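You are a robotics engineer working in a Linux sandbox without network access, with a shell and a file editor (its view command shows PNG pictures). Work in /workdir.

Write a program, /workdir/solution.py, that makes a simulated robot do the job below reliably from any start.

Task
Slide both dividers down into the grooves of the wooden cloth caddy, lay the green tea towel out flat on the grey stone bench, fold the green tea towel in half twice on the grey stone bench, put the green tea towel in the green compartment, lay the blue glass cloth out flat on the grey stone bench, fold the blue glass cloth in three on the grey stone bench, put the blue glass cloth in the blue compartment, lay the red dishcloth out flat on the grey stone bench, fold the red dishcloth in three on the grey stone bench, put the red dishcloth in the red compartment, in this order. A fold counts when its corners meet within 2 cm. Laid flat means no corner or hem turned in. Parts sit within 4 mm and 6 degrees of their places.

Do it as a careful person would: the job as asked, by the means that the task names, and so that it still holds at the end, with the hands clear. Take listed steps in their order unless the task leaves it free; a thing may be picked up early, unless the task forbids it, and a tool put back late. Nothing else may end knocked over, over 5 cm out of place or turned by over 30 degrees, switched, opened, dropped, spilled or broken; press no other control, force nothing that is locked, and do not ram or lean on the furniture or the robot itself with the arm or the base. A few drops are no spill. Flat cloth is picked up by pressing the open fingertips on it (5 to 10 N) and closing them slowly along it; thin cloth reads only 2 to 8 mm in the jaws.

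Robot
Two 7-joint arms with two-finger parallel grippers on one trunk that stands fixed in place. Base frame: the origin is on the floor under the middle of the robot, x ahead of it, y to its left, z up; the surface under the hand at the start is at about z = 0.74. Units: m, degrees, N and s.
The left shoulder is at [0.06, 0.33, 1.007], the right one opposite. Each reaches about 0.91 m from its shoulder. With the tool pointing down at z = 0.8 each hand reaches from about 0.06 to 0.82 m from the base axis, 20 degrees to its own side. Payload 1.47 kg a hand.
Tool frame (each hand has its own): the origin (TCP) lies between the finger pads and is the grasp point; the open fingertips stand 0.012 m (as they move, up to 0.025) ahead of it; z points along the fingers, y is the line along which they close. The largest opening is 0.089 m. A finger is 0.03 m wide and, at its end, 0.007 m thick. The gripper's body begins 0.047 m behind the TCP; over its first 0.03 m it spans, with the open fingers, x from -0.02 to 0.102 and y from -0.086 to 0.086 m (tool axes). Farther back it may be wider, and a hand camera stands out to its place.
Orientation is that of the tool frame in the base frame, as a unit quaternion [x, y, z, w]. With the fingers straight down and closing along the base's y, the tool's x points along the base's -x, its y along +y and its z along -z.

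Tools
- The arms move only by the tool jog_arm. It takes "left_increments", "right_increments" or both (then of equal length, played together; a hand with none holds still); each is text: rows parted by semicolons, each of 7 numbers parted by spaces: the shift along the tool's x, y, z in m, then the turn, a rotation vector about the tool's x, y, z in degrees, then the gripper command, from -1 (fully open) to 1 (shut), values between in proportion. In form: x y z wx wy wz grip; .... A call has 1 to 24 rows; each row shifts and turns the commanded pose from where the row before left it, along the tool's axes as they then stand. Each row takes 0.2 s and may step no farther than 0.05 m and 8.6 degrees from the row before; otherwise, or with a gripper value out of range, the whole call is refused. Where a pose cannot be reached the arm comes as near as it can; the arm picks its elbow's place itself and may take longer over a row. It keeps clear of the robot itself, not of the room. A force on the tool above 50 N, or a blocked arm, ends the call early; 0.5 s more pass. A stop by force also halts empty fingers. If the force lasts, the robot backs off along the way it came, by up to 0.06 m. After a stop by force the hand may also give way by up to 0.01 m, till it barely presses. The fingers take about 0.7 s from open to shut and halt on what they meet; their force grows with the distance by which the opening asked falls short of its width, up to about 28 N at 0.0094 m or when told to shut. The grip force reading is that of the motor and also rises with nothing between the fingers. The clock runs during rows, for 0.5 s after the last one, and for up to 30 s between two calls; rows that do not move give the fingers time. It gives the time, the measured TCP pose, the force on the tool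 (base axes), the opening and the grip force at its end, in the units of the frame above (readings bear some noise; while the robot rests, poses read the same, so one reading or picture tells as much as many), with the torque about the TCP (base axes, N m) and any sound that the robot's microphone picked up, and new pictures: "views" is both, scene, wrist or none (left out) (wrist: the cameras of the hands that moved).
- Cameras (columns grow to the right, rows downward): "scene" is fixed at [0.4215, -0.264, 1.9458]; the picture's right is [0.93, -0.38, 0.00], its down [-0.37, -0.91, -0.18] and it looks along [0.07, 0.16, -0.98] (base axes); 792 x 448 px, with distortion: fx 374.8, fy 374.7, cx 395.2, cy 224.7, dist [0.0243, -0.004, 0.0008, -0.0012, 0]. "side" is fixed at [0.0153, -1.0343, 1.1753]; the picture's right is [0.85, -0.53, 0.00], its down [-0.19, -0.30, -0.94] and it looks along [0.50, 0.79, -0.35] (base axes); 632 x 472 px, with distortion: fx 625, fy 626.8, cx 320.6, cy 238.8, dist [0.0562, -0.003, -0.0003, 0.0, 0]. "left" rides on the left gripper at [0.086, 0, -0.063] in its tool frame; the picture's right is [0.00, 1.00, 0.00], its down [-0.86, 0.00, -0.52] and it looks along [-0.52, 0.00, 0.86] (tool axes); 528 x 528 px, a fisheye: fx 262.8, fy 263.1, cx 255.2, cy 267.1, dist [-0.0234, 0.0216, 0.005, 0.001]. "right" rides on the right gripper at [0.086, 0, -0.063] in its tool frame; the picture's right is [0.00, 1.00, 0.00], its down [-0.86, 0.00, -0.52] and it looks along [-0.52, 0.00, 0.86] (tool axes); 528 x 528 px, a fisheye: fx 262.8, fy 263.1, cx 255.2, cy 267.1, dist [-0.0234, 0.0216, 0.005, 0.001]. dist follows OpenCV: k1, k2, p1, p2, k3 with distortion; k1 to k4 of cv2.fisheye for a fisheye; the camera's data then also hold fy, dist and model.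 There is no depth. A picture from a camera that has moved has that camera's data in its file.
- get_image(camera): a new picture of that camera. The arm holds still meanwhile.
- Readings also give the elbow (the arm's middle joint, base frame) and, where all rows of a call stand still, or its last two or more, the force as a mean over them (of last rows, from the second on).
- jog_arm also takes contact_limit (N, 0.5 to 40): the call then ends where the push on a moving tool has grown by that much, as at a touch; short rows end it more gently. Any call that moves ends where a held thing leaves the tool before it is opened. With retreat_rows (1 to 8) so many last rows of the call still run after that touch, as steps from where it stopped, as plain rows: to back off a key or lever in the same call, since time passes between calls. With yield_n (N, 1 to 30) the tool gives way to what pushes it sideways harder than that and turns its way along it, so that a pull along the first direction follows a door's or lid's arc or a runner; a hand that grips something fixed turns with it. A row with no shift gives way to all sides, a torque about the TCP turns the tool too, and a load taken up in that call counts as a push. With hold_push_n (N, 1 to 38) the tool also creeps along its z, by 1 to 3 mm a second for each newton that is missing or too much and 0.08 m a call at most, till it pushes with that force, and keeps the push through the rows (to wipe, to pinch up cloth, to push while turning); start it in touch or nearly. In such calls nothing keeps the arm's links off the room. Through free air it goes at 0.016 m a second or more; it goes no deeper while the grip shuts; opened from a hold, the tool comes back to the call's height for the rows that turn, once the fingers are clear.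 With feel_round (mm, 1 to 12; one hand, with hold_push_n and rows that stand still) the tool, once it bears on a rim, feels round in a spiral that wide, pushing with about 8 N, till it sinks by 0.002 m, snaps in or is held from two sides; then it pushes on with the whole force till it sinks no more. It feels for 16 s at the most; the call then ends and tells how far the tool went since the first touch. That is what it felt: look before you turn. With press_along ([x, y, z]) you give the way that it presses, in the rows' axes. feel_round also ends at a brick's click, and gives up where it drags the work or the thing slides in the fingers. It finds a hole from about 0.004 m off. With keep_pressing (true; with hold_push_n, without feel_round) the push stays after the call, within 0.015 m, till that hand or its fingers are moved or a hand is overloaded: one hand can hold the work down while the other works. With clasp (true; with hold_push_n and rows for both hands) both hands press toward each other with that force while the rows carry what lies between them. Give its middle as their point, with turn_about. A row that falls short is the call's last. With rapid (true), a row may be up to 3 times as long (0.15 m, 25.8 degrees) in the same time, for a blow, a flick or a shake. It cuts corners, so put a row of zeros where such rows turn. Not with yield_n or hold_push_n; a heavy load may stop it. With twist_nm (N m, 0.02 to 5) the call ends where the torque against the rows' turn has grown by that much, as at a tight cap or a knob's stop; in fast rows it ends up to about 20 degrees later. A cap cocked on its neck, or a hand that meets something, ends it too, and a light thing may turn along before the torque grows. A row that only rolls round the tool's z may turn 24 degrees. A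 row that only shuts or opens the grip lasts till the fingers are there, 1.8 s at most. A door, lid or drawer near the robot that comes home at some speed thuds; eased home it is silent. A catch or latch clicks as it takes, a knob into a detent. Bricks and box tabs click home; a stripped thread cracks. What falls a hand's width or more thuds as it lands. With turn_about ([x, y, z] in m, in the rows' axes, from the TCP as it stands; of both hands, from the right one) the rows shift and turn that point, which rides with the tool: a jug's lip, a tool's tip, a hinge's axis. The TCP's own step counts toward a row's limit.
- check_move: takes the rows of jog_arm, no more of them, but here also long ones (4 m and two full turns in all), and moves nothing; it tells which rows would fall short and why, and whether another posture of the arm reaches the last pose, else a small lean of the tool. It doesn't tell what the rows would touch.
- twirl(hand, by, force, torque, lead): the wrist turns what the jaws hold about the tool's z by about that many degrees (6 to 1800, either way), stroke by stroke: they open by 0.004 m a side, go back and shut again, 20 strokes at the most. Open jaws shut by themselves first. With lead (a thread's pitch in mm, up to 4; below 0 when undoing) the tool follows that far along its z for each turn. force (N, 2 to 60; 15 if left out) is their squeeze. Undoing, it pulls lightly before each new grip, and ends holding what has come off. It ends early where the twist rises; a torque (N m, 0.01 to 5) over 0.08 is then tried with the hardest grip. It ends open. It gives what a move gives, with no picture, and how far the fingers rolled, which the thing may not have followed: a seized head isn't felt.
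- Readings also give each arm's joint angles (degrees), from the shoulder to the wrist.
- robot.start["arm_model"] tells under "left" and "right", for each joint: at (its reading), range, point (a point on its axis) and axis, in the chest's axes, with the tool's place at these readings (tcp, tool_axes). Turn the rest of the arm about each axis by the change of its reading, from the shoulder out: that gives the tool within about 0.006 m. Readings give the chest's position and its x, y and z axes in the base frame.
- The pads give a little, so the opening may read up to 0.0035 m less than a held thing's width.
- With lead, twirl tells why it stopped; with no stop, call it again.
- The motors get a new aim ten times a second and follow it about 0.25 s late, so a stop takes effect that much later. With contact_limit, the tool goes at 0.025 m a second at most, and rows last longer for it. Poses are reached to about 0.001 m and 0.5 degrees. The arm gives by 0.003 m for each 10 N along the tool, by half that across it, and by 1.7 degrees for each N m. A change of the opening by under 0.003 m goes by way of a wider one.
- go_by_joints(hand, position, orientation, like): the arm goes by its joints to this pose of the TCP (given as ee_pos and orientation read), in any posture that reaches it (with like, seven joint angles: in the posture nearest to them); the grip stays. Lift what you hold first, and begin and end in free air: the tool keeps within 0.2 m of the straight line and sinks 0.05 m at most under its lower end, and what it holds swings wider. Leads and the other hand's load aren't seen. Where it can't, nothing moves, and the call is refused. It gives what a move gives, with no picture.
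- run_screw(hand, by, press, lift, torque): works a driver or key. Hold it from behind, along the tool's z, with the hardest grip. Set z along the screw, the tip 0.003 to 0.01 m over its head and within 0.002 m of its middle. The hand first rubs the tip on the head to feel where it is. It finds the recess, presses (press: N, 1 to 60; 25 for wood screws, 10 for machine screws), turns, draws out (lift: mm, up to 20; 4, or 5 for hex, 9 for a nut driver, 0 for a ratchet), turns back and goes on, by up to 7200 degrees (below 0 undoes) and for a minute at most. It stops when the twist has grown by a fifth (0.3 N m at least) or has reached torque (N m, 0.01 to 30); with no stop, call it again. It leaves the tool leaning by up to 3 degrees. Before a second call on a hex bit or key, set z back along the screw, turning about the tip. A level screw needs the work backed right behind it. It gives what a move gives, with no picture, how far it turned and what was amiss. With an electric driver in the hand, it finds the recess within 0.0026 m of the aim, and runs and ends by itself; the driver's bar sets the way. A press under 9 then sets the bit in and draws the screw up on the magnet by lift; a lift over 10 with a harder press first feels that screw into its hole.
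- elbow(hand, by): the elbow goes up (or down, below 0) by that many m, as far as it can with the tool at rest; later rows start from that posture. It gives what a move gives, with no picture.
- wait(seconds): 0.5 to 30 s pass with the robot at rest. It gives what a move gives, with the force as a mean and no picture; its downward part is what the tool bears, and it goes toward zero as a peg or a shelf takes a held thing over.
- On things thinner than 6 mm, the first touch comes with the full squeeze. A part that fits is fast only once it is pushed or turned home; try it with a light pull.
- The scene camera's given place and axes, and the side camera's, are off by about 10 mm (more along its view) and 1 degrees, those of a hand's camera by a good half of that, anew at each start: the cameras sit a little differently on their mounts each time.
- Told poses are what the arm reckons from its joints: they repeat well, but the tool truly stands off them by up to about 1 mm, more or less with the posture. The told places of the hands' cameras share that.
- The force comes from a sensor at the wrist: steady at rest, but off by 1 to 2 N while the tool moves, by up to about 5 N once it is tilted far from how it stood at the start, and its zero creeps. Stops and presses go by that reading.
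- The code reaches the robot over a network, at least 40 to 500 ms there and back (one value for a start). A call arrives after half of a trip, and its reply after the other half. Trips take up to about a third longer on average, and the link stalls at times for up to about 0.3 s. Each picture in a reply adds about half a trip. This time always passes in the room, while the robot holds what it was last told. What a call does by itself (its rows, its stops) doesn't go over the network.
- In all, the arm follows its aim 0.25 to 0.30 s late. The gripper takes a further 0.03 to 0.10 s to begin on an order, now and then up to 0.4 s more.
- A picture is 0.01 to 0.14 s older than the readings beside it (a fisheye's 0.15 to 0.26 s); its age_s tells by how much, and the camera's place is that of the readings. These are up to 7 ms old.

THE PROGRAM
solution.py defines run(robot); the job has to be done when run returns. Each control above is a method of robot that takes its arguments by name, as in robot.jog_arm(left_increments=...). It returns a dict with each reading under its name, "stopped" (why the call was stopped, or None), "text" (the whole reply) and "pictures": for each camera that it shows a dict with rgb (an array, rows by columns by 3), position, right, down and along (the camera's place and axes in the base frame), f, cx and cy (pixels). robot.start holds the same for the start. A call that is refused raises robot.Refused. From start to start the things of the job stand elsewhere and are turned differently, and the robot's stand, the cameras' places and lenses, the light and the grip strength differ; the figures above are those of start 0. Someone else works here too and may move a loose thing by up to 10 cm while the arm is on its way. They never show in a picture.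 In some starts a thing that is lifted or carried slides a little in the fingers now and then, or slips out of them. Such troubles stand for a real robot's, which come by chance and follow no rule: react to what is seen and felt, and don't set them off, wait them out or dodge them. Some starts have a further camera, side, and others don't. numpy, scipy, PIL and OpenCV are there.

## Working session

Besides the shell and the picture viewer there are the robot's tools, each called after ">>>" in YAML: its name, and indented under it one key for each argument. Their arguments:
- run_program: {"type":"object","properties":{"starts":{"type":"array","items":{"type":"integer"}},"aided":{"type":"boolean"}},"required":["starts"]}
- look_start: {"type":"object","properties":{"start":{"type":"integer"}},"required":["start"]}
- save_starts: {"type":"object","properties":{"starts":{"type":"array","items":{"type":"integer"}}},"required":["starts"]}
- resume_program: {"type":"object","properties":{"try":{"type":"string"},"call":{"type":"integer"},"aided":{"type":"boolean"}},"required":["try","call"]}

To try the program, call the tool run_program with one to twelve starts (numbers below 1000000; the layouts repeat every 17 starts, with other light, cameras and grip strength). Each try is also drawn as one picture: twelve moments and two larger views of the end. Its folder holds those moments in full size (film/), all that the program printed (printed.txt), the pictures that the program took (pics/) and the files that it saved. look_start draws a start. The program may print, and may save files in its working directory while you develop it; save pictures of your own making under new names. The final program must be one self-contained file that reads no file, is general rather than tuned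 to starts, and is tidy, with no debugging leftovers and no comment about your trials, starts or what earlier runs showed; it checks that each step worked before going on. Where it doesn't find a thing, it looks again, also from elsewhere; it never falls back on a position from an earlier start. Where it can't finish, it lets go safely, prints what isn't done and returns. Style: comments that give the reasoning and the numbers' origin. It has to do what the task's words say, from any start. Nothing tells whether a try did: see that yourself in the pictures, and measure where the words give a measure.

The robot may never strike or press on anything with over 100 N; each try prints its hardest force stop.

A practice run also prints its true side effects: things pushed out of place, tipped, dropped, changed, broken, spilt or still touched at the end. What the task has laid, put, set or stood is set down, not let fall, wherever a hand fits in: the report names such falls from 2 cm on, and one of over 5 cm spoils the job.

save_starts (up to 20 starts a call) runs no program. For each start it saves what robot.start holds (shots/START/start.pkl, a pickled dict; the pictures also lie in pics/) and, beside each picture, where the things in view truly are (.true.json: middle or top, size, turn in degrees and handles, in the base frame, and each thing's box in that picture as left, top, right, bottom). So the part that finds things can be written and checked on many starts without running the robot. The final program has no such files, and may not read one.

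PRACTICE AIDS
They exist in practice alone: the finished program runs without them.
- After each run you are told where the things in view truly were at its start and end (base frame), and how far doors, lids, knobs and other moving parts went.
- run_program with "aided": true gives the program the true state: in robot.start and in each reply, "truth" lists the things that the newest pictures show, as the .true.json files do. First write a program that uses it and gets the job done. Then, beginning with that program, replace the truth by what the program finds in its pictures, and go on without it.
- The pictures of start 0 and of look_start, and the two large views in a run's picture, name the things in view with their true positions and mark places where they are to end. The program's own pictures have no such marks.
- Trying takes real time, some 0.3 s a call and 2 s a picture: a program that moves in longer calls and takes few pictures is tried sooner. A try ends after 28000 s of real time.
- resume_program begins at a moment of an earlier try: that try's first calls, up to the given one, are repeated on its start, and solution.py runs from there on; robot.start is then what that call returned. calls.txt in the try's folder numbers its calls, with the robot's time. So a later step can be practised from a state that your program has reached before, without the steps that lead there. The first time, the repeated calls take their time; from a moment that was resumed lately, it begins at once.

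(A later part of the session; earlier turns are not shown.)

```bash
cd /workdir/dev; cat src/c_caddy.py src/d_outline.py src/e_work.py
```

```text
# ---------------------------------------------------------------- the caddy

# The caddy's make, in its own axes: u runs along the dividers, v from the red end to the green.
CADDY_HALF = np.array([0.152, 0.210])
CADDY_WALL = 0.006
CADDY_FLOOR = BENCH_Z + 0.005
CADDY_RIM = BENCH_Z + 0.050
COMPARTMENTS = {"green": (0.1188, 0.170), "blue": (-0.0286, 0.112), "red": (-0.1477, 0.112)}  # middle, width in v
GROOVES = (0.0305, -0.0882)
LINING_HALF_LENGTH = 0.1365  # the coloured floors end short of the walls ...
LINING_INSET = 0.002  # ... and of the dividers


class Frame:
    """Place and turn of a thing on the bench."""

    def __init__(self, x, y, yaw):
        self.centre, self.yaw = np.array([x, y], float), float(yaw)
        self.u = heading(yaw)
        self.v = across(self.u)

    def to_base(self, uv):
        return self.centre + np.asarray(uv, float) @ np.array([self.u, self.v])

    def to_own(self, xy):
        return (np.asarray(xy, float)[..., :2] - self.centre) @ np.array([self.u, self.v]).T

    def apart(self, other, period=360.0):
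        """How far points 0.15 m from the middle differ between the two."""
        return norm(self.centre - other.centre) + 0.15 * abs(np.radians(wrap(self.yaw - other.yaw, period)))


def woodiness(rgb):
    r, g, b = np.moveaxis(np.asarray(rgb, np.float32), -1, 0)
    return np.minimum(g - b, 3 * (r - g) + 0.1 * r) / (r + 8)


def best_match(grid, layers, template, yaws, half):
    """Slide and turn template(uv) over the layers; gives the best frame and its score."""
    count = int(half / grid.cell)
    offsets = np.stack(np.meshgrid(*[np.arange(-count, count + 1) * grid.cell] * 2, indexing="ij"), axis=-1)
    layers = cv2.copyMakeBorder(layers.astype(np.float32), *[count] * 4, cv2.BORDER_CONSTANT)
    best = (None, -np.inf)
    for yaw in yaws:
        weights = template(Frame(0, 0, yaw).to_own(offsets)).astype(np.float32)
        score = cv2.matchTemplate(layers, weights, cv2.TM_CCORR) / weights[weights > 0].sum()
        peak = np.unravel_index(score.argmax(), score.shape)
        if score[peak] > best[1]:
            best = (Frame(*grid.xy[peak], yaw), float(score[peak]))
    return best


def spot_caddy(view, near=None):
    """The caddy to about 5 mm, by its three floors and its rim; None if it is not in the picture."""
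    def template(uv):
        beyond = (np.abs(uv) - CADDY_HALF).max(axis=-1)
        floors = [(np.abs(uv[..., 0]) < LINING_HALF_LENGTH) & (np.abs(uv[..., 1] - middle) < width / 2 - LINING_INSET)
                  for middle, width in COMPARTMENTS.values()]
        rim = 3.0 * (np.abs(beyond + 0.004) < 0.005) - 2.0 * (np.abs(beyond - 0.009) < 0.005)
        return np.stack([np.where(f, 1.0, -0.5 * (beyond < 0.02)) for f in floors] + [rim], axis=-1)

    def search(low, high, cell, yaws):
        grid = Grid(low, high, CADDY_FLOOR, cell)
        floor, rim = view.sample(grid.points), view.sample(at(grid.xy, CADDY_RIM))
        layers = np.stack([tint(floor, c) > 0.14 for c in COMPARTMENTS] + [woodiness(rim) > 0.12], axis=-1)
        return best_match(grid, layers, template, yaws, 0.28)

    if near is None:
        frame, _ = search((0.1, -0.9), (1.0, 0.9), 0.01, np.arange(0, 360, 5))
    else:
        frame, _ = search(near.centre - 0.42, near.centre + 0.42, 0.01, near.yaw + np.arange(-40, 41, 5))
    frame, score = search(frame.centre - 0.3, frame.centre + 0.3, 0.004, frame.yaw + np.arange(-5, 6, 1))
    DEV.log("spot caddy", frame.centre, frame.yaw, round(score, 2))  #DEV
    return frame if score > 0.22 else None


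def lining_edges(view, caddy, reach, colours, walls):
    """Where the edges of the coloured floors show, looked for within reach of where caddy puts them.
    walls: v of the dividers that stand in it. Gives the model's points and normals, and the pixels."""
    steps = np.linspace(-reach, reach, 41)
    eye, found = caddy.to_own(view.position), []
    for colour in colours:
        middle, width = COMPARTMENTS[colour]
        half = np.array([LINING_HALF_LENGTH, width / 2 - LINING_INSET])
        sides = [(np.array([0, middle]) + n * half + across(n) * t, n)
                 for n in np.array([[1.0, 0], [-1, 0], [0, 1], [0, -1]])
                 for t in np.arange(0.015 - abs(across(n) @ half), abs(across(n) @ half) - 0.014, 0.006)]
        uv, normal = (np.array(a) for a in zip(*sides))
        # The line of sight has to leave by the open top without crossing a wall or a divider.
        at_rim = uv + (eye - uv) * (CADDY_RIM - CADDY_FLOOR) / (view.position[2] - CADDY_FLOOR)
        keep = (np.abs(at_rim) < CADDY_HALF - CADDY_WALL - 0.003).all(axis=1)
        for v in walls:
            keep &= (at_rim[:, 1] - v) * np.sign(uv[:, 1] - v) > 0.007
        keep &= view.sees(at(caddy.to_base(uv), CADDY_FLOOR))
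        if not keep.any():
            continue
        uv, normal = uv[keep], normal[keep]
        profile = view.sample(at(caddy.to_base(uv[:, None] + steps[:, None] * normal[:, None]), CADDY_FLOOR))
        inner, outer = profile[:, :6].mean(axis=1), profile[:, -6:].mean(axis=1)
        keep = (tint(inner, colour) > 0.14) & (tint(outer, colour) < 0.1)
        if keep.sum() < 5:
            continue
        # The share of floor colour in each sample, blind to how brightly the wood is lit.
        wood = unit(np.median(outer[keep], axis=0))
        own = inner - np.outer(inner @ wood, wood)
        share = np.einsum("nsc,nc->ns", profile, own) / ((own ** 2).sum(axis=1)[:, None] + 1e-6)
        offset = (np.clip(2 * share - 0.5, 0, 1).mean(axis=1) - 0.5) * (2 * reach * 41 / 40)
        pixels = view.pixels(at(caddy.to_base(uv + offset[:, None] * normal), CADDY_FLOOR))
        found.append(np.hstack([uv, normal, pixels])[keep])
    found = np.vstack(found) if found else np.zeros((0, 6))
    return found[:, :2], found[:, 2:4], found[:, 4:]


def fit_caddy(pictures, caddy, mount, free, colours=tuple(COMPARTMENTS), walls=()):
    """Fit the floors' edges in pictures of one camera. free names what may change: "caddy", "mount".
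    Gives both, or None where the edges do not fit."""
    # The mounts are off by some 5 to 10 mm and 0.5 to 1 degree; a tight prior holds a part fixed.
    spread = np.r_[np.array([0.05, 0.05, 10]) * (1 if "caddy" in free else 1e-5),
                   np.repeat([0.006, 0.6], 3) * (1 if "mount" in free else 1e-4)]
    first = np.r_[caddy.centre, caddy.yaw, mount]

    def misses(z):
        x, out = first + z * spread, []
        for picture, (uv, normal, seen) in zip(pictures, edges):
            view, frame = View(picture, x[3:]), Frame(*x[:3])
            a, b = (view.pixels(at(frame.to_base(p), CADDY_FLOOR)) for p in (uv, uv + 0.002 * normal[:, ::-1]))
            along = (b - a) / (np.linalg.norm(b - a, axis=1, keepdims=True) + 1e-9)
            out.append((seen - a)[:, 0] * along[:, 1] - (seen - a)[:, 1] * along[:, 0])
        return np.concatenate(out + [0.2 * z])

    z = np.zeros(9)
    for reach in (0.016, 0.009, 0.006, 0.006):
        x = first + z * spread
        edges = [lining_edges(View(p, x[3:]), Frame(*x[:3]), reach, colours, walls) for p in pictures]
        normals = np.abs(np.vstack([e[1] for e in edges]))
        if normals.sum(axis=0).min() < 6:
            return None
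        z = least_squares(misses, z, loss="soft_l1", f_scale=0.3, max_nfev=25).x
    x = first + z * spread
    DEV.log("fit caddy", x, "n", normals.sum(axis=0), "median miss", np.median(np.abs(misses(z))).round(3))  #DEV
    return (Frame(*x[:3]), x[3:]) if np.median(np.abs(misses(z))) < 0.6 else None


# ---------------------------------------------------------------- the dividers and the bench

DIVIDER_HALF_LENGTH = 0.1445
DIVIDER_HEIGHT = 0.045
DIVIDER_TOP = BENCH_Z + 0.049  # as it stands in its tray
TRAY_HALF = np.array([0.165, 0.05])
BENCH_DEPTH = 0.564


def spot_tray(view, caddy, near=None):
    """The pink tray, on the right hand's half of the bench, to about 1 cm; None if it is not in the picture."""
    def template(uv):
        beyond = (np.abs(uv) - TRAY_HALF).max(axis=-1)
        return np.where(beyond < 0, 1.0, -1.0 * (beyond < 0.03))

    low, high = ((0.1, -1.0), (1.0, 0.0)) if near is None else (near.centre - 0.35, near.centre + 0.35)
    grid = Grid(low, high, BENCH_Z + 0.01, 0.006)
    r, g, b = np.moveaxis(view.sample(grid.points), -1, 0)
    # Pink has more red and more blue than green; stone, wood and the red cloth lack the one or the other.
    pink = (r > 1.2 * g) & (r < 1.95 * g) & (b > 0.92 * g) & (r > 1.08 * b) & (r > 35)
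    pink &= (np.abs(caddy.to_own(grid.xy)) > CADDY_HALF).any(axis=-1)
    frame, score = best_match(grid, pink, template, np.arange(0, 180, 3), 0.21)
    DEV.log("spot tray", frame.centre, frame.yaw, round(score, 2))  #DEV
    return frame if score > 0.3 else None


def fit_divider(view, guess, top):
    """The bright top edge of an upright divider, within 12 mm of guess and seen from above, or None."""
    frame = guess
    for reach in (0.012, 0.004):
        u, v = np.arange(-0.18, 0.1801, 0.0005), np.arange(-0.02, 0.0201, 0.00025)
        uv = np.stack(np.meshgrid(u, v, indexing="ij"), axis=-1)
        white = view.sample(at(frame.to_base(uv), top)).min(axis=-1)
        smooth = ndimage.gaussian_filter(white, (6, 4))
        # A 5 mm edge stands out against what lies 6 mm (24 samples) to either side.
        ridge = smooth - np.maximum(np.roll(smooth, 24, axis=1), np.roll(smooth, -24, axis=1))
        rows = np.flatnonzero(np.abs(u) < 0.125)[::10]
        peaks = np.where(np.abs(v) < reach, ridge[rows], -np.inf).argmax(axis=1)
        if np.median(ridge[rows, peaks] / (smooth[rows, peaks] + 5)) < 0.15:
            return None
        middles = []
        for row, peak in zip(rows, peaks):
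            band = slice(peak - 20, peak + 21)
            above = np.clip((smooth[row, band] - smooth[row, peak]) / max(ridge[row, peak], 1) + 0.6, 0, 0.3)
            middles.append(v[band] @ above / above.sum())
        slope, offset = least_squares(lambda x: x[0] * u[rows] + x[1] - middles, [0, np.median(middles)],
                                      loss="soft_l1", f_scale=2e-4).x
        line = ndimage.map_coordinates(white, [np.arange(len(u)), (slope * u + offset - v[0]) / 0.00025],
                                       order=1, mode="nearest")
        # Whatever is darker than the white edge counts alike, so that only its own ends stand out.
        level = np.median(line[rows])
        rise = ndimage.gaussian_filter1d(np.maximum(line / level, 0.72), 3, order=1)
        shifts = np.arange(-0.03, 0.03, 0.0002)
        ends = np.interp(shifts - DIVIDER_HALF_LENGTH, u, rise) - np.interp(shifts + DIVIDER_HALF_LENGTH, u, rise)
        shift = shifts[ends.argmax()]
        frame = Frame(*frame.to_base([shift, offset + slope * shift]), frame.yaw + np.degrees(np.arctan(slope)))
    DEV.log("fit divider", frame.centre, round(frame.yaw, 2), "ends", u[:140][rise[:140].argmax()], u[-140:][rise[-140:].argmin()])  #DEV
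    return frame


def bench_limits(across_view, end_view):
    """x of the bench's front edge and of the wall behind it, from a view across the bench, and y of
    the wall at its left end, from a view toward that."""
    grid = Grid((0.12, -0.1), (1.05, 0.8), BENCH_Z, 0.003)
    x, y = grid.xy[:, 0, 0], grid.xy[0, :, 1]

    def profile(view, where, axis):
        """The typical colour along one axis of the bench; the median passes over what lies on it."""
        hidden = np.repeat(~(view.sees(grid.points) & where)[..., None], 3, axis=-1)
        line = np.ma.median(np.ma.masked_array(view.sample(grid.points) + 3, hidden), axis=axis)
        known = np.flatnonzero((~hidden[..., 0]).sum(axis=axis) > 15)
        return np.array([np.interp(np.arange(len(line)), known, line.data[known, c]) for c in range(3)])

    def wall_foot(r, g, b):
        """A wall's foot is a dark crease, beyond which the hue turns from greenish to bluish."""
        return 2 * ndimage.gaussian_filter1d(np.log(g), 3, order=2) + ndimage.gaussian_filter1d(np.log(b / g), 3, order=1)

    along_x = profile(across_view, (y < 0.3)[None, :], 1)
    front = x[np.where((x > 0.18) & (x < 0.45), ndimage.gaussian_filter1d(along_x[1], 1.5, order=1), -np.inf).argmax()]
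    back = x[np.where(np.abs(x - front - BENCH_DEPTH) < 0.03, wall_foot(*along_x), -np.inf).argmax()]
    along_y = profile(end_view, ((x > front + 0.02) & (x < back - 0.02))[:, None], 0)
    left = y[np.where(y > 0.42, wall_foot(*along_y), -np.inf).argmax()]
    return float(front + 0.006), float(back - 0.012), float(left - 0.012)  # less the width of the blur
# ---------------------------------------------------------------- seeing cloth

CLOTH_SIZE = {"green": (0.385, 0.26), "blue": (0.24, 0.24), "red": (0.24, 0.24)}


class Tip:
    """A convex corner of a silhouette. outward is the bearing of its bisector, out of the cloth, and
    trust the chance that it is one of the cloth's own corners and not the end of a crease."""

    def __init__(self, xy, outward, angle=90.0, trust=1.0):
        self.xy, self.outward, self.angle, self.trust = np.array(xy, float), outward, angle, trust


def fit_line(points):
    """A point on the best line through the points, and its direction from the first to the last."""
    middle = points.mean(axis=0)
    direction = np.linalg.svd(points - middle, full_matrices=False)[2][0]
    return middle, direction * np.sign(direction @ (points[-1] - points[0]))


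def crossing(first, second):
    (p, a), (q, b) = first, second
    return p + a * np.linalg.lstsq(np.column_stack([a, -b]), q - p, rcond=None)[0][0]


class Outline:
    """A cloth's silhouette on the bench."""

    def __init__(self, view, colour, rough, shown):
        self.view, self.colour = view, colour
        self.grid = grid = Grid(rough.min(axis=0) - 0.03, rough.max(axis=0) + 0.03, BENCH_Z + 0.003, 0.001)
        self.rgb = view.sample(grid.points)
        self.dye = tint(cv2.GaussianBlur(self.rgb, (0, 0), 1.0), colour) * shown(grid)
        dyed = (self.dye > 0.4 * np.median(self.dye[self.dye > 0.14])).astype(np.uint8)
        # Closing bridges the white lines of the pattern.
        closed = cv2.morphologyEx(cv2.medianBlur(dyed, 3), cv2.MORPH_CLOSE, grid.disc(0.009))
        border = max(cv2.findContours(closed, cv2.RETR_EXTERNAL, cv2.CHAIN_APPROX_NONE)[0], key=cv2.contourArea)
        self.mask = cv2.drawContours(np.zeros_like(closed), [border], 0, 1, -1)
        self.area = float(self.mask.sum()) * grid.cell ** 2
        self.inside = grid.xy[::4, ::4][self.mask[::4, ::4] > 0]
        self.centre = self.inside.mean(axis=0)
        self.whole = bool(view.sees(grid.points)[cv2.dilate(self.mask, grid.disc(0.008)) > 0].all())
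        rim = ndimage.gaussian_filter1d(grid.low + border[:, 0, ::-1] * grid.cell, 1.5, axis=0, mode="wrap")
        if cv2.contourArea(rim.astype(np.float32), oriented=True) < 0:
            rim = rim[::-1]
        way = np.r_[0, np.cumsum(np.linalg.norm(np.diff(rim, axis=0), axis=1))]
        self.rim = np.column_stack([np.interp(np.arange(0, way[-1], 0.001), way, c) for c in rim.T])  # anticlockwise, 1 mm apart
        self.slope = (np.gradient(self.dye, axis=0) + 1j * np.gradient(self.dye, axis=1)) * cv2.erode(self.mask, grid.disc(0.003))
        self.tips = self.find_tips()

    def along_weave(self, xy, direction):
        """Near 1 where the pattern at xy runs along or square to direction, as it does at a hem."""
        slope = self.slope[np.linalg.norm(self.grid.xy - xy, axis=-1) < 0.022] / complex(*direction)
        strength = np.abs(slope) ** 2
        return float((strength * np.cos(4 * np.angle(slope))).sum() / (strength.sum() + 0.03))

    def find_tips(self):
        rim = self.rim
        before, after = rim - np.roll(rim, 20, axis=0), np.roll(rim, -20, axis=0) - rim
        bend = np.degrees(np.arctan2(before[:, 0] * after[:, 1] - before[:, 1] * after[:, 0], (before * after).sum(axis=1)))
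        tips = []
        for i in np.flatnonzero((bend == ndimage.maximum_filter1d(bend, 31, mode="wrap")) & (bend > 35)):
            edges = [fit_line(rim[(i + sign * np.arange(4, 28)) % len(rim)]) for sign in (-1, 1)]
            apex = crossing(*edges)
            if norm(apex - rim[i]) > 0.008:
                apex = rim[i]
            (_, a), (_, b) = edges
            angle = np.degrees(np.arccos(np.clip(a @ b, -1, 1)))
            # A crease through a hem makes an angle above 90 degrees, with one edge askew to the weave,
            # and it lies nearer to the middle than the corner that it hides.
            odds = ((90 - angle) / 20 + 1.6 * sum(self.along_weave(p + 0.008 * d, d) for p, d in edges)
                    + 3.5 * (norm(apex - self.centre) / np.sqrt(self.area) - 0.9))
            tips.append(Tip(apex, bearing(-a - b), angle, 1 / (1 + np.exp(-odds))))
        return tips


class Quad:
    """The four straight sides that fit an outline best. Its corners go anticlockwise from the near right one."""

    def __init__(self, outline):
        rim = outline.rim
        corners = cv2.boxPoints(cv2.minAreaRect((rim * 1000).astype(np.float32))) / 1000
        corners = np.array(sorted(corners, key=lambda c: bearing(c - outline.centre)), float)
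        for _ in range(2):
            ends = [np.linalg.norm(rim - c, axis=1).argmin() for c in corners]
            runs = [np.roll(rim, -a, axis=0)[:max((b - a) % len(rim), 10)] for a, b in zip(ends, np.roll(ends, -1))]
            runs = [run[len(run) // 10:-len(run) // 10] for run in runs]
            lines = [fit_line(run) for run in runs]
            corners = np.array([crossing(lines[i - 1], lines[i]) for i in range(4)])
        self.corners = corners
        self.sides = np.roll(corners, -1, axis=0) - corners
        self.lengths = np.linalg.norm(self.sides, axis=1)
        self.waviness = max(np.abs((run - p) @ across(d)).max() for run, (p, d) in zip(runs, lines))
        self.missing = np.array([np.linalg.norm(rim - c, axis=1).min() for c in corners])  # of each corner's point
        self.tips = [Tip(corners[i], bearing(unit(self.sides[i - 1]) - unit(self.sides[i]))) for i in range(4)]


def find_cloth(view, colour, work):
    """The outline of a cloth on the bench, or None where too little of it shows."""
    def shown(grid):
        beside_caddy = (np.abs(work.caddy.to_own(grid.xy)) > CADDY_HALF).any(axis=-1)
        if work.tray:
            beside_caddy &= (np.abs(work.tray.to_own(grid.xy)) > TRAY_HALF + 0.015).any(axis=-1)
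        return view.sees(grid.points) & beside_caddy & (grid.xy[..., 0] > work.front)

    grid = Grid((work.front, -1.25), (work.back + 0.03, work.left_wall + 0.03), BENCH_Z, 0.004)
    near = np.linalg.norm(grid.xy - view.position[:2], axis=-1) < 1.3 * (view.position[2] - BENCH_Z)
    dyed = ((tint(view.sample(grid.points), colour) > 0.16) & shown(grid) & near).astype(np.uint8)
    blobs = cv2.morphologyEx(cv2.medianBlur(dyed, 3), cv2.MORPH_CLOSE, grid.disc(0.016))
    count, labels, stats, _ = cv2.connectedComponentsWithStats(blobs)
    if count < 2 or stats[1:, cv2.CC_STAT_AREA].max() * grid.cell ** 2 < 0.003:
        return None
    return Outline(view, colour, grid.xy[labels == 1 + stats[1:, cv2.CC_STAT_AREA].argmax()], shown)
# ---------------------------------------------------------------- the workplace

class Workplace(Arms):
    """The arms together with what is known of the room: bench, walls, caddy and camera mounts."""

    def __init__(self, robot):
        super().__init__(robot)
        self.mount = {camera: np.zeros(6) for camera in (*HANDS, "scene")}
        self.caddy = self.tray = None
        self.front, self.back, self.left_wall = -np.inf, np.inf, np.inf
        self.seated = []  # the grooves that hold a divider

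    def room_around(self, points):
        room = np.min([self.back - points[:, 0], self.left_wall - points[:, 1], points[:, 2] - BENCH_Z], axis=0)
        return np.minimum(room, self.from_caddy(points)) if self.caddy else room

    def from_caddy(self, points):
        beyond = np.column_stack([np.abs(self.caddy.to_own(points)) - CADDY_HALF, points[:, 2] - CADDY_RIM])
        return np.linalg.norm(np.maximum(beyond, 0), axis=1)

    def picture(self, camera):
        # A fisheye's picture is up to 0.26 s older than its told place, so the hand rests that long.
        time.sleep(0.25)
        return balanced(self.robot.get_image(camera=camera)["pictures"][camera])

    def look(self, camera):
        return View(self.picture(camera), self.mount[camera])

    def viewpoint(self, hand, xy, height, yaw):
        """A pose that shows xy on the bench in the middle of the picture's free part. That lies about
        8 degrees ahead of the plumb line of the camera, which sits 0.086 m behind the fingers."""
        ahead = 0.086 - 0.14 * (height + 0.063)
        return self.within_reach(hand, Pose(at(xy + ahead * heading(yaw), BENCH_Z + height), yaw, gap=FULL_GAP))

    def rest(self, hand):
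        """Out of the other hand's way, with the camera turned outward."""
        return Pose([0.40, 0.30 * SIDE[hand], 1.05], 180 + 80 * SIDE[hand], gap=self.asked_gap[hand])

    def rise(self, hand, z):
        pose = self.pose(hand)
        if pose.p[2] < z - 0.01:
            self.go(hand, self.within_reach(hand, pose.but(p=at(pose.p, z))))

    def survey(self):
        """Find the caddy, and use it as a target to measure how both hand cameras really sit."""
        self.swing("right", self.rest("right"))
        bench_pictures = []
        for pose in (Pose([0.52, 0.2, 1.06], 90), Pose([0.5, 0.34, 1.06], 90, lean=(0, 20))):
            self.swing("left", pose)
            bench_pictures.append(self.picture("left"))
        for _ in range(4):
            if self.calibrate_right():
                break
        else:
            raise Trouble("the caddy was not found")
        for _ in range(3):
            if self.calibrate_left():
                break
        self.front, self.back, self.left_wall = bench_limits(*(View(p, self.mount["left"]) for p in bench_pictures))
        DEV.log("bench", self.front, self.back, self.left_wall)  #DEV

    def calibrate_right(self):
        self.swing("right", self.rest("right"))
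        caddy = spot_caddy(self.look("right")) or spot_caddy(self.look("scene"))
        if caddy is None:
            return False
        # Turning the hand tells the camera's offset from the caddy's place, and shifting it tells
        # the camera's turn from the caddy's.
        pictures = []
        for turn, offset, height in ((-90, (0.05, 0.07), 0.27), (0, (-0.10, 0.0), 0.2), (90, (0.03, -0.08), 0.15)):
            target = caddy.centre + offset
            self.swing("right", self.viewpoint("right", target, height, self.middle_yaw("right", target) + turn))
            pictures.append(self.picture("right"))
        spotted = [spot_caddy(View(p), caddy) for p in pictures]
        if any(s is None or s.apart(spotted[0]) > 0.035 for s in spotted):
            return False
        fit = fit_caddy(pictures, spotted[1], np.zeros(6), ("caddy", "mount"))
        if fit:
            self.caddy, self.mount["right"] = fit
        return bool(fit)

    def calibrate_left(self):
        self.swing("right", self.viewpoint("right", self.caddy.centre * [0.85, 1] - [0, 0.17], 0.25, 100))
        pictures = []
        for yaw, offset, height in ((265, (-0.04, 0.16), 0.27), (180, (-0.08, 0.15), 0.2)):
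            self.swing("left", self.viewpoint("left", self.caddy.centre + offset, height, yaw))
            pictures.append(self.picture("left"))
        self.swing("left", self.rest("left"))
        self.go("right", self.viewpoint("right", self.caddy.centre, 0.25, 100))
        before = self.caddy
        if not self.see_caddy(self.picture("right")) or self.caddy.apart(before) > 0.003:
            return False
        fit = fit_caddy(pictures, self.caddy, np.zeros(6), ("mount",))
        if fit:
            self.mount["left"] = fit[1]
        return bool(fit)

    def see_caddy(self, picture):
        """Check the caddy's place in a picture of the right hand, and follow it if it was moved."""
        rough = spot_caddy(View(picture, self.mount["right"]), self.caddy)
        fit = rough and fit_caddy([picture], rough, self.mount["right"], ("caddy",), walls=self.seated)
        if fit:
            self.caddy = fit[0]
        elif rough and rough.apart(self.caddy) > 0.012:
            self.caddy = rough
        return bool(fit)
```

```bash
cd /workdir/dev; cat src/f_dividers.py src/g_hands.py
```

```text
# ---------------------------------------------------------------- setting the dividers

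class Dividers:
    """Moves the dividers from their tray into the grooves, with the right hand."""

    GRIP_Z = DIVIDER_TOP - 0.006  # the pads then cover 31 of its 45 mm
    OPENING = 0.03  # the neighbour in the tray stands 44 mm away

    def __init__(self, work):
        self.work = work

    def set_both(self):
        for _ in range(8):
            empty = [v for v in GROOVES if v not in self.work.seated]
            if not empty:
                return
            try:
                self.take(empty[0])
                self.insert(empty[0])
            except Trouble as trouble:  #DEV
                DEV.log("TROUBLE", trouble); assert not self.holding()  #DEV
            except Trouble:
                if self.holding():
                    raise
            self.inspect()
        raise Trouble("a divider would not stay in its groove")

    def holding(self):
        return self.work.asked_gap["right"] == 0 and 0.001 < self.work.gap("right") < 0.008

    def yaw_for(self, frame):
        w = self.work
        return min(w.yaws("right", frame.centre, frame.yaw), key=lambda y: abs(y + 20 - w.middle_yaw("right", frame.centre)))

    def find_tray(self):
        w = self.work
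        tray = w.tray
        for _ in range(6):
            if tray is None:
                w.swing("right", Pose([0.45, -0.55, 1.08], 160))
                tray = spot_tray(w.look("right"), w.caddy) or spot_tray(w.look("scene"), w.caddy)
                continue
            w.swing("right", w.viewpoint("right", tray.centre, 0.27, self.yaw_for(tray)))
            view = w.look("right")
            tray, aimed = spot_tray(view, w.caddy, tray), tray
            if tray and tray.apart(aimed, 180) < 0.03:
                w.tray = tray
                return view
        raise Trouble("the tray with the dividers was not found")

    def take(self, groove):
        w = self.work
        view = self.find_tray()
        slots = [Frame(*w.tray.to_base([0, v]), w.tray.yaw) for v in (-0.022, 0.022)]
        found = [d for d in (fit_divider(view, slot, DIVIDER_TOP) for slot in slots) if d]
        if not found:
            raise Trouble("no divider stands in the tray")
        divider = min(found, key=lambda d: norm(d.centre - w.caddy.centre))
        yaw = self.yaw_for(divider)
        w.go("right", w.viewpoint("right", divider.centre, 0.25, yaw))
        divider = fit_divider(w.look("right"), divider, DIVIDER_TOP)
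        if divider is None:
            raise Trouble("the divider has been moved")
        grip = Pose(at(divider.centre, self.GRIP_Z), yaw + wrap(divider.yaw - yaw, 180), gap=self.OPENING)
        w.go("right", grip.shifted(UP * 0.04))
        if w.go("right", grip, contact_limit=4):
            w.go("right", grip.shifted(UP * 0.1))
            raise Trouble("the fingers met something on their way round the divider")
        w.set_gap({"right": 0.0})
        w.go("right", grip.but(gap=0.0).shifted(UP * 0.06), speed=0.08)
        if not self.holding():
            raise Trouble("the divider is not in the fingers")

    def insert(self, groove):
        w = self.work
        # With the TCP at this height the divider's foot is level with the rim.
        mouth = self.GRIP_Z + CADDY_RIM - (DIVIDER_TOP - DIVIDER_HEIGHT)
        for _ in range(4):
            caddy = w.caddy
            place = Frame(*caddy.to_base([0, groove]), caddy.yaw)
            yaw = min(w.yaws("right", place.centre, place.yaw), key=lambda y: abs(y - w.pose("right").yaw))
            above = Pose(at(place.centre, mouth + 0.014), yaw)
            w.go("right", above, speed=0.15)
            w.see_caddy(w.picture("right"))
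            if w.caddy.apart(caddy) < 0.005:
                break
        place = Frame(*w.caddy.to_base([0, groove]), w.caddy.yaw)
        aim = Pose(at(place.centre, mouth + 0.002), yaw + wrap(place.yaw - yaw, 180))
        w.go("right", aim)
        w.go("right", aim)
        for radius in (0, 0.0015, 0.0025, 0.0035, 0.0045, 0.0045):
            z = w.pose("right").p[2]
            ring = [aim.but(p=at(place.to_base(radius * heading(a)), z)) for a in range(0, 361, 45)]
            w.go("right", *ring[:9 if radius else 3], aim.but(p=at(place.centre, z)), hold_push_n=2)
            DEV.log("depth", radius, round(mouth - w.pose("right").p[2], 4), "off", place.to_own(w.pose("right").p), "yaw err", round(w.pose("right").yaw - aim.yaw, 2), "tilt torque", round(np.dot(w.read["right_wrist_torque"][:2], place.v), 2))  #DEV
            if mouth - w.pose("right").p[2] > 0.027:
                break
        w.go("right", w.pose("right").but(p=at(w.pose("right").p, mouth - DIVIDER_HEIGHT - 0.003)), contact_limit=6)
        DEV.log("depth end", mouth - w.pose("right").p[2])  #DEV
        if w.pose("right").p[2] > mouth - DIVIDER_HEIGHT + 0.003:
            raise Trouble("the divider does not enter its grooves")
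        w.set_gap({"right": self.OPENING})

    def inspect(self):
        """See from above which grooves hold a divider that is level with the rim."""
        w = self.work
        w.rise("right", CADDY_RIM + 0.07)
        yaw = min(w.yaws("right", w.caddy.centre, w.caddy.yaw), key=lambda y: abs(y - w.pose("right").yaw))
        w.go("right", w.viewpoint("right", w.caddy.to_base([0, np.mean(GROOVES)]), 0.26, yaw))
        picture = w.picture("right")
        w.see_caddy(picture)
        w.seated = []
        for groove in GROOVES:
            place = Frame(*w.caddy.to_base([0, groove]), w.caddy.yaw)
            divider = fit_divider(View(picture, w.mount["right"]), place, CADDY_RIM)
            DEV.log("seated?", divider and place.to_own(divider.centre))  #DEV
            if divider and abs(place.to_own(divider.centre)[1]) < 0.003:
                w.seated.append(groove)
# ---------------------------------------------------------------- handling cloth

class Hold:
    """Where to pinch: the spot, the bearing of the ridge that the jaws raise, and their opening."""

    def __init__(self, xy, ridge, gap=0.04, leeway=22):
        self.xy, self.ridge, self.gap, self.leeway = np.array(xy, float), ridge, gap, leeway


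def corner_hold(tip, leeway=22):
    """A ridge along the bisector can be smoothed out again, whereas one across it leaves a dog's ear."""
    return Hold(tip.xy - 0.024 * heading(tip.outward), tip.outward, leeway=leeway)


def aloft(xy, height, yaw):
    """Shut fingertips at this height over the bench."""
    return tip_pose(at(xy, BENCH_Z + height), yaw)


class Hands(Workplace):
    """The moves with which cloth is looked at, picked up and put down."""

    PRESS = 8.0

    def __init__(self, robot):
        super().__init__(robot)
        self.gathered = {}  # how much cloth each hand's last pinch drew together

    def lane_right(self):
        """The lane is the free bench that both hands reach: from this y, beside the caddy, to the wall."""
        return float(self.caddy.to_base(CADDY_HALF * [[1, 1], [-1, 1], [-1, -1], [1, -1]])[:, 1].max())

    def lane_middle(self, width):
        """The best y for the middle of something this wide: as near to the robot's middle as there is room."""
        least, most = self.lane_right() + 0.05 + width / 2, self.left_wall - 0.07 - width / 2
        return max(least, 0.03) if least < most else (least + most) / 2

    def travel(self, goals, *then):
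        """Bring empty hands to their goals by the first way that has room."""
        now = {h: self.pose(h) for h in goals}

        def raised(poses, apart):
            out = {}
            for h, pose in poses.items():
                p = [min(pose.p[0], self.back - 0.13), min(pose.p[1] + SIDE[h] * apart, self.left_wall - 0.13), max(pose.p[2], 0.9)]
                out[h] = self.within_reach(h, pose.but(p=p, lean=(0, 0)))
            return out

        ways = [[], [raised(goals, 0.06)], [raised(now, 0.06), raised(goals, 0.06)], [raised(now, 0.2), raised(goals, 0.2)],
                [raised(now, 0.35), raised(goals, 0.35)]]
        for way in ways[:-1]:
            try:
                return self.move(*self.eased(self.track([*way, goals], 0.22))[1:-1], goals, *then)
            except NoRoom:
                pass
        return self.move(*ways[-1], goals, *then)

    def straighten(self):
        for hand in HANDS:
            pose = self.pose(hand)
            if norm(self.body(hand, pose)[0][-1] - self.read[hand + "_elbow"]) > 0.035:
                self.swing(hand, pose)

    def aside(self, hand, xy):
        """Where a hand waits while the other one works at xy."""
        if hand == "right":
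            return Pose([0.42, min(xy[1] - 0.42, -0.25), 0.98], 170, gap=0.04)
        if xy[1] < self.left_wall - 0.42:
            return Pose([0.44, self.left_wall - 0.13, 1.03], 265, gap=0.04)
        return Pose([0.36, self.left_wall - 0.13, 1.3], 255, gap=0.04)

    def look_down(self, xy, height=0.31):
        """A view of the bench around xy from the left hand, with the right one drawn aside."""
        xy = np.minimum(xy, [self.front + 0.3, self.left_wall - 0.1])
        self.travel({"left": self.viewpoint("left", xy, height, 270), "right": self.aside("right", xy)})
        self.straighten()
        return self.look("left")

    def pinch_poses(self, hand, hold):
        """(cost, pose) of the ways in which a hand can take a hold, best first. The hand may only
        pitch about the closing line, since both fingertips have to bear on the bench."""
        options = []
        for twist in (t for t in (0, 22, -22, 45, -45, 68, -68, 90) if abs(t) <= hold.leeway):
            for yaw in self.yaws(hand, hold.xy, hold.ridge + twist, slack=17):
                for pitch in (0, -10, 10, -20, 20, -30, -40):
                    # A pitched fingertip touches with the edge on the wrist's side.
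                    edge = 0.011 * np.sign(pitch)
                    tip = at(hold.xy + edge * heading(yaw), BENCH_Z + edge * np.sin(np.radians(pitch)))
                    pose = tip_pose(tip, yaw, pitch * heading(yaw), hold.gap)
                    if self.reaches(hand, pose.shifted(UP * 0.06)) and self.fits(hand, pose):
                        cost = (twist / 40) ** 2 + abs(pitch) / 12 + (abs(yaw - self.middle_yaw(hand, hold.xy)) / 170) ** 3
                        options.append((cost, pose))
        return sorted(options, key=lambda option: option[0])

    def fits(self, hand, pose):
        """Whether a hand on the bench keeps off the walls and the caddy."""
        centres, radii = self.body(hand, pose)
        room = np.r_[self.from_caddy(centres[:2]), self.room_around(centres[2:])]
        return (room - radii).min() > 0.004

    def pinch(self, poses, over=0.06):
        """Press the open fingertips on the cloth and close them slowly."""
        self.travel({h: p.shifted(UP * over) for h, p in poses.items()}, {h: p.shifted(UP * 0.025) for h, p in poses.items()},
                    {h: p.shifted(UP * 0.012) for h, p in poses.items()}, {h: p.shifted(UP * 0.006) for h, p in poses.items()})
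        todo = dict(poses)
        for _ in range(3):
            self.press({h: [p.gap] * 4 for h, p in todo.items()}, self.PRESS)
            # Rubbing on the bench can halt the fingers, and they then squeeze only 9.4 mm farther.
            # So the order to shut comes when they are all but there.
            self.press({h: [0.65 * p.gap, 0.3 * p.gap, 0.0035, 0] for h, p in todo.items()}, self.PRESS)
            DEV.log("PINCH", {h: (round(p.gap, 3), self.gap(h), self.read[h + "_finger_force"]) for h, p in todo.items()})  #DEV
            slack = [h for h in todo if self.holds(h) and self.read[h + "_finger_force"] < 15]
            if slack:
                self.press({h: [self.gap(h) + 0.002, 0] for h in slack}, 3)
                DEV.log("SLACK", {h: (self.gap(h), self.read[h + "_finger_force"]) for h in slack})  #DEV
            self.gathered.update({h: p.gap for h, p in todo.items()})
            todo = {h: tip_pose(p.tip, p.yaw, p.lean, p.gap + 0.008) for h, p in todo.items() if not self.holds(h)}
            if not todo:
                return
            self.move({h: p.shifted(UP * 0.008).but(gap=0) for h, p in todo.items()})
            self.set_gap({h: p.gap for h, p in todo.items()})
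        raise Trouble("the fingers did not catch the cloth")

    def press(self, gaps, newtons):
        """Bear on the bench while the fingers go through these openings."""
        self.play({h: [(np.zeros(3), np.zeros(3), gap) for gap in gaps[h]] for h in gaps}, hold_push_n=newtons)

    def holds(self, hand):
        return self.asked_gap[hand] == 0 and self.gap(hand) > 0.0008

    def check_hold(self, hands):
        if not all(self.holds(h) for h in hands):
            raise Trouble("the cloth has left the fingers")

    def let_go(self, hands, gap=0.04):
        self.set_gap({h: gap for h in hands})
        self.back_off(hands)

    def smooth_off(self, hands):
        """Undo a pinch: the cloth keeps its creases unless the fingers rub them out as they open."""
        self.press({h: [0] * 5 + [0.5 * self.gathered[h], self.gathered[h] + 0.012] for h in hands}, 4)
        self.back_off(hands)

    def back_off(self, hands):
        self.carry({h: self.pose(h).shifted(UP * 0.07) for h in hands}, speed=0.15)

    def trail(self, poses_at, length, start, end):
        """Lay down what hangs by this length over start, drawing it to end.

        The way down is flattest where the foot lands, so that the foot is dragged out and not run over.
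        """
        along = unit(end - start)
        way = [(start + 0.02 * along, length), (start + 0.11 * along, length - 0.045), (end - 0.04 * along, 0.02), (end, 0.004)]
        self.carry(*(poses_at(xy, height) for xy, height in way), speed=0.18)

    def put_down(self):
        """After a mishap: set down whatever is in the fingers, well inside the bench's edges."""
        for hand in HANDS:
            if self.asked_gap[hand] == 0 and not self.holds(hand):
                self.set_gap({hand: 0.04})
        now = {h: self.pose(h) for h in HANDS if self.holds(h)}
        if not now:
            return
        tips = np.array([pose.tip for pose in now.values()])
        if tips[:, 2].max() > BENCH_Z + 0.02:
            inward = np.maximum([self.front + 0.16, self.lane_right() + 0.06] - tips[:, :2].min(axis=0), 0)
            self.carry({h: p.shifted(at(inward, 0)) for h, p in now.items()},
                       {h: aloft(p.tip[:2] + inward, 0.01, p.yaw) for h, p in now.items()}, speed=0.15)
        self.smooth_off(now)
```

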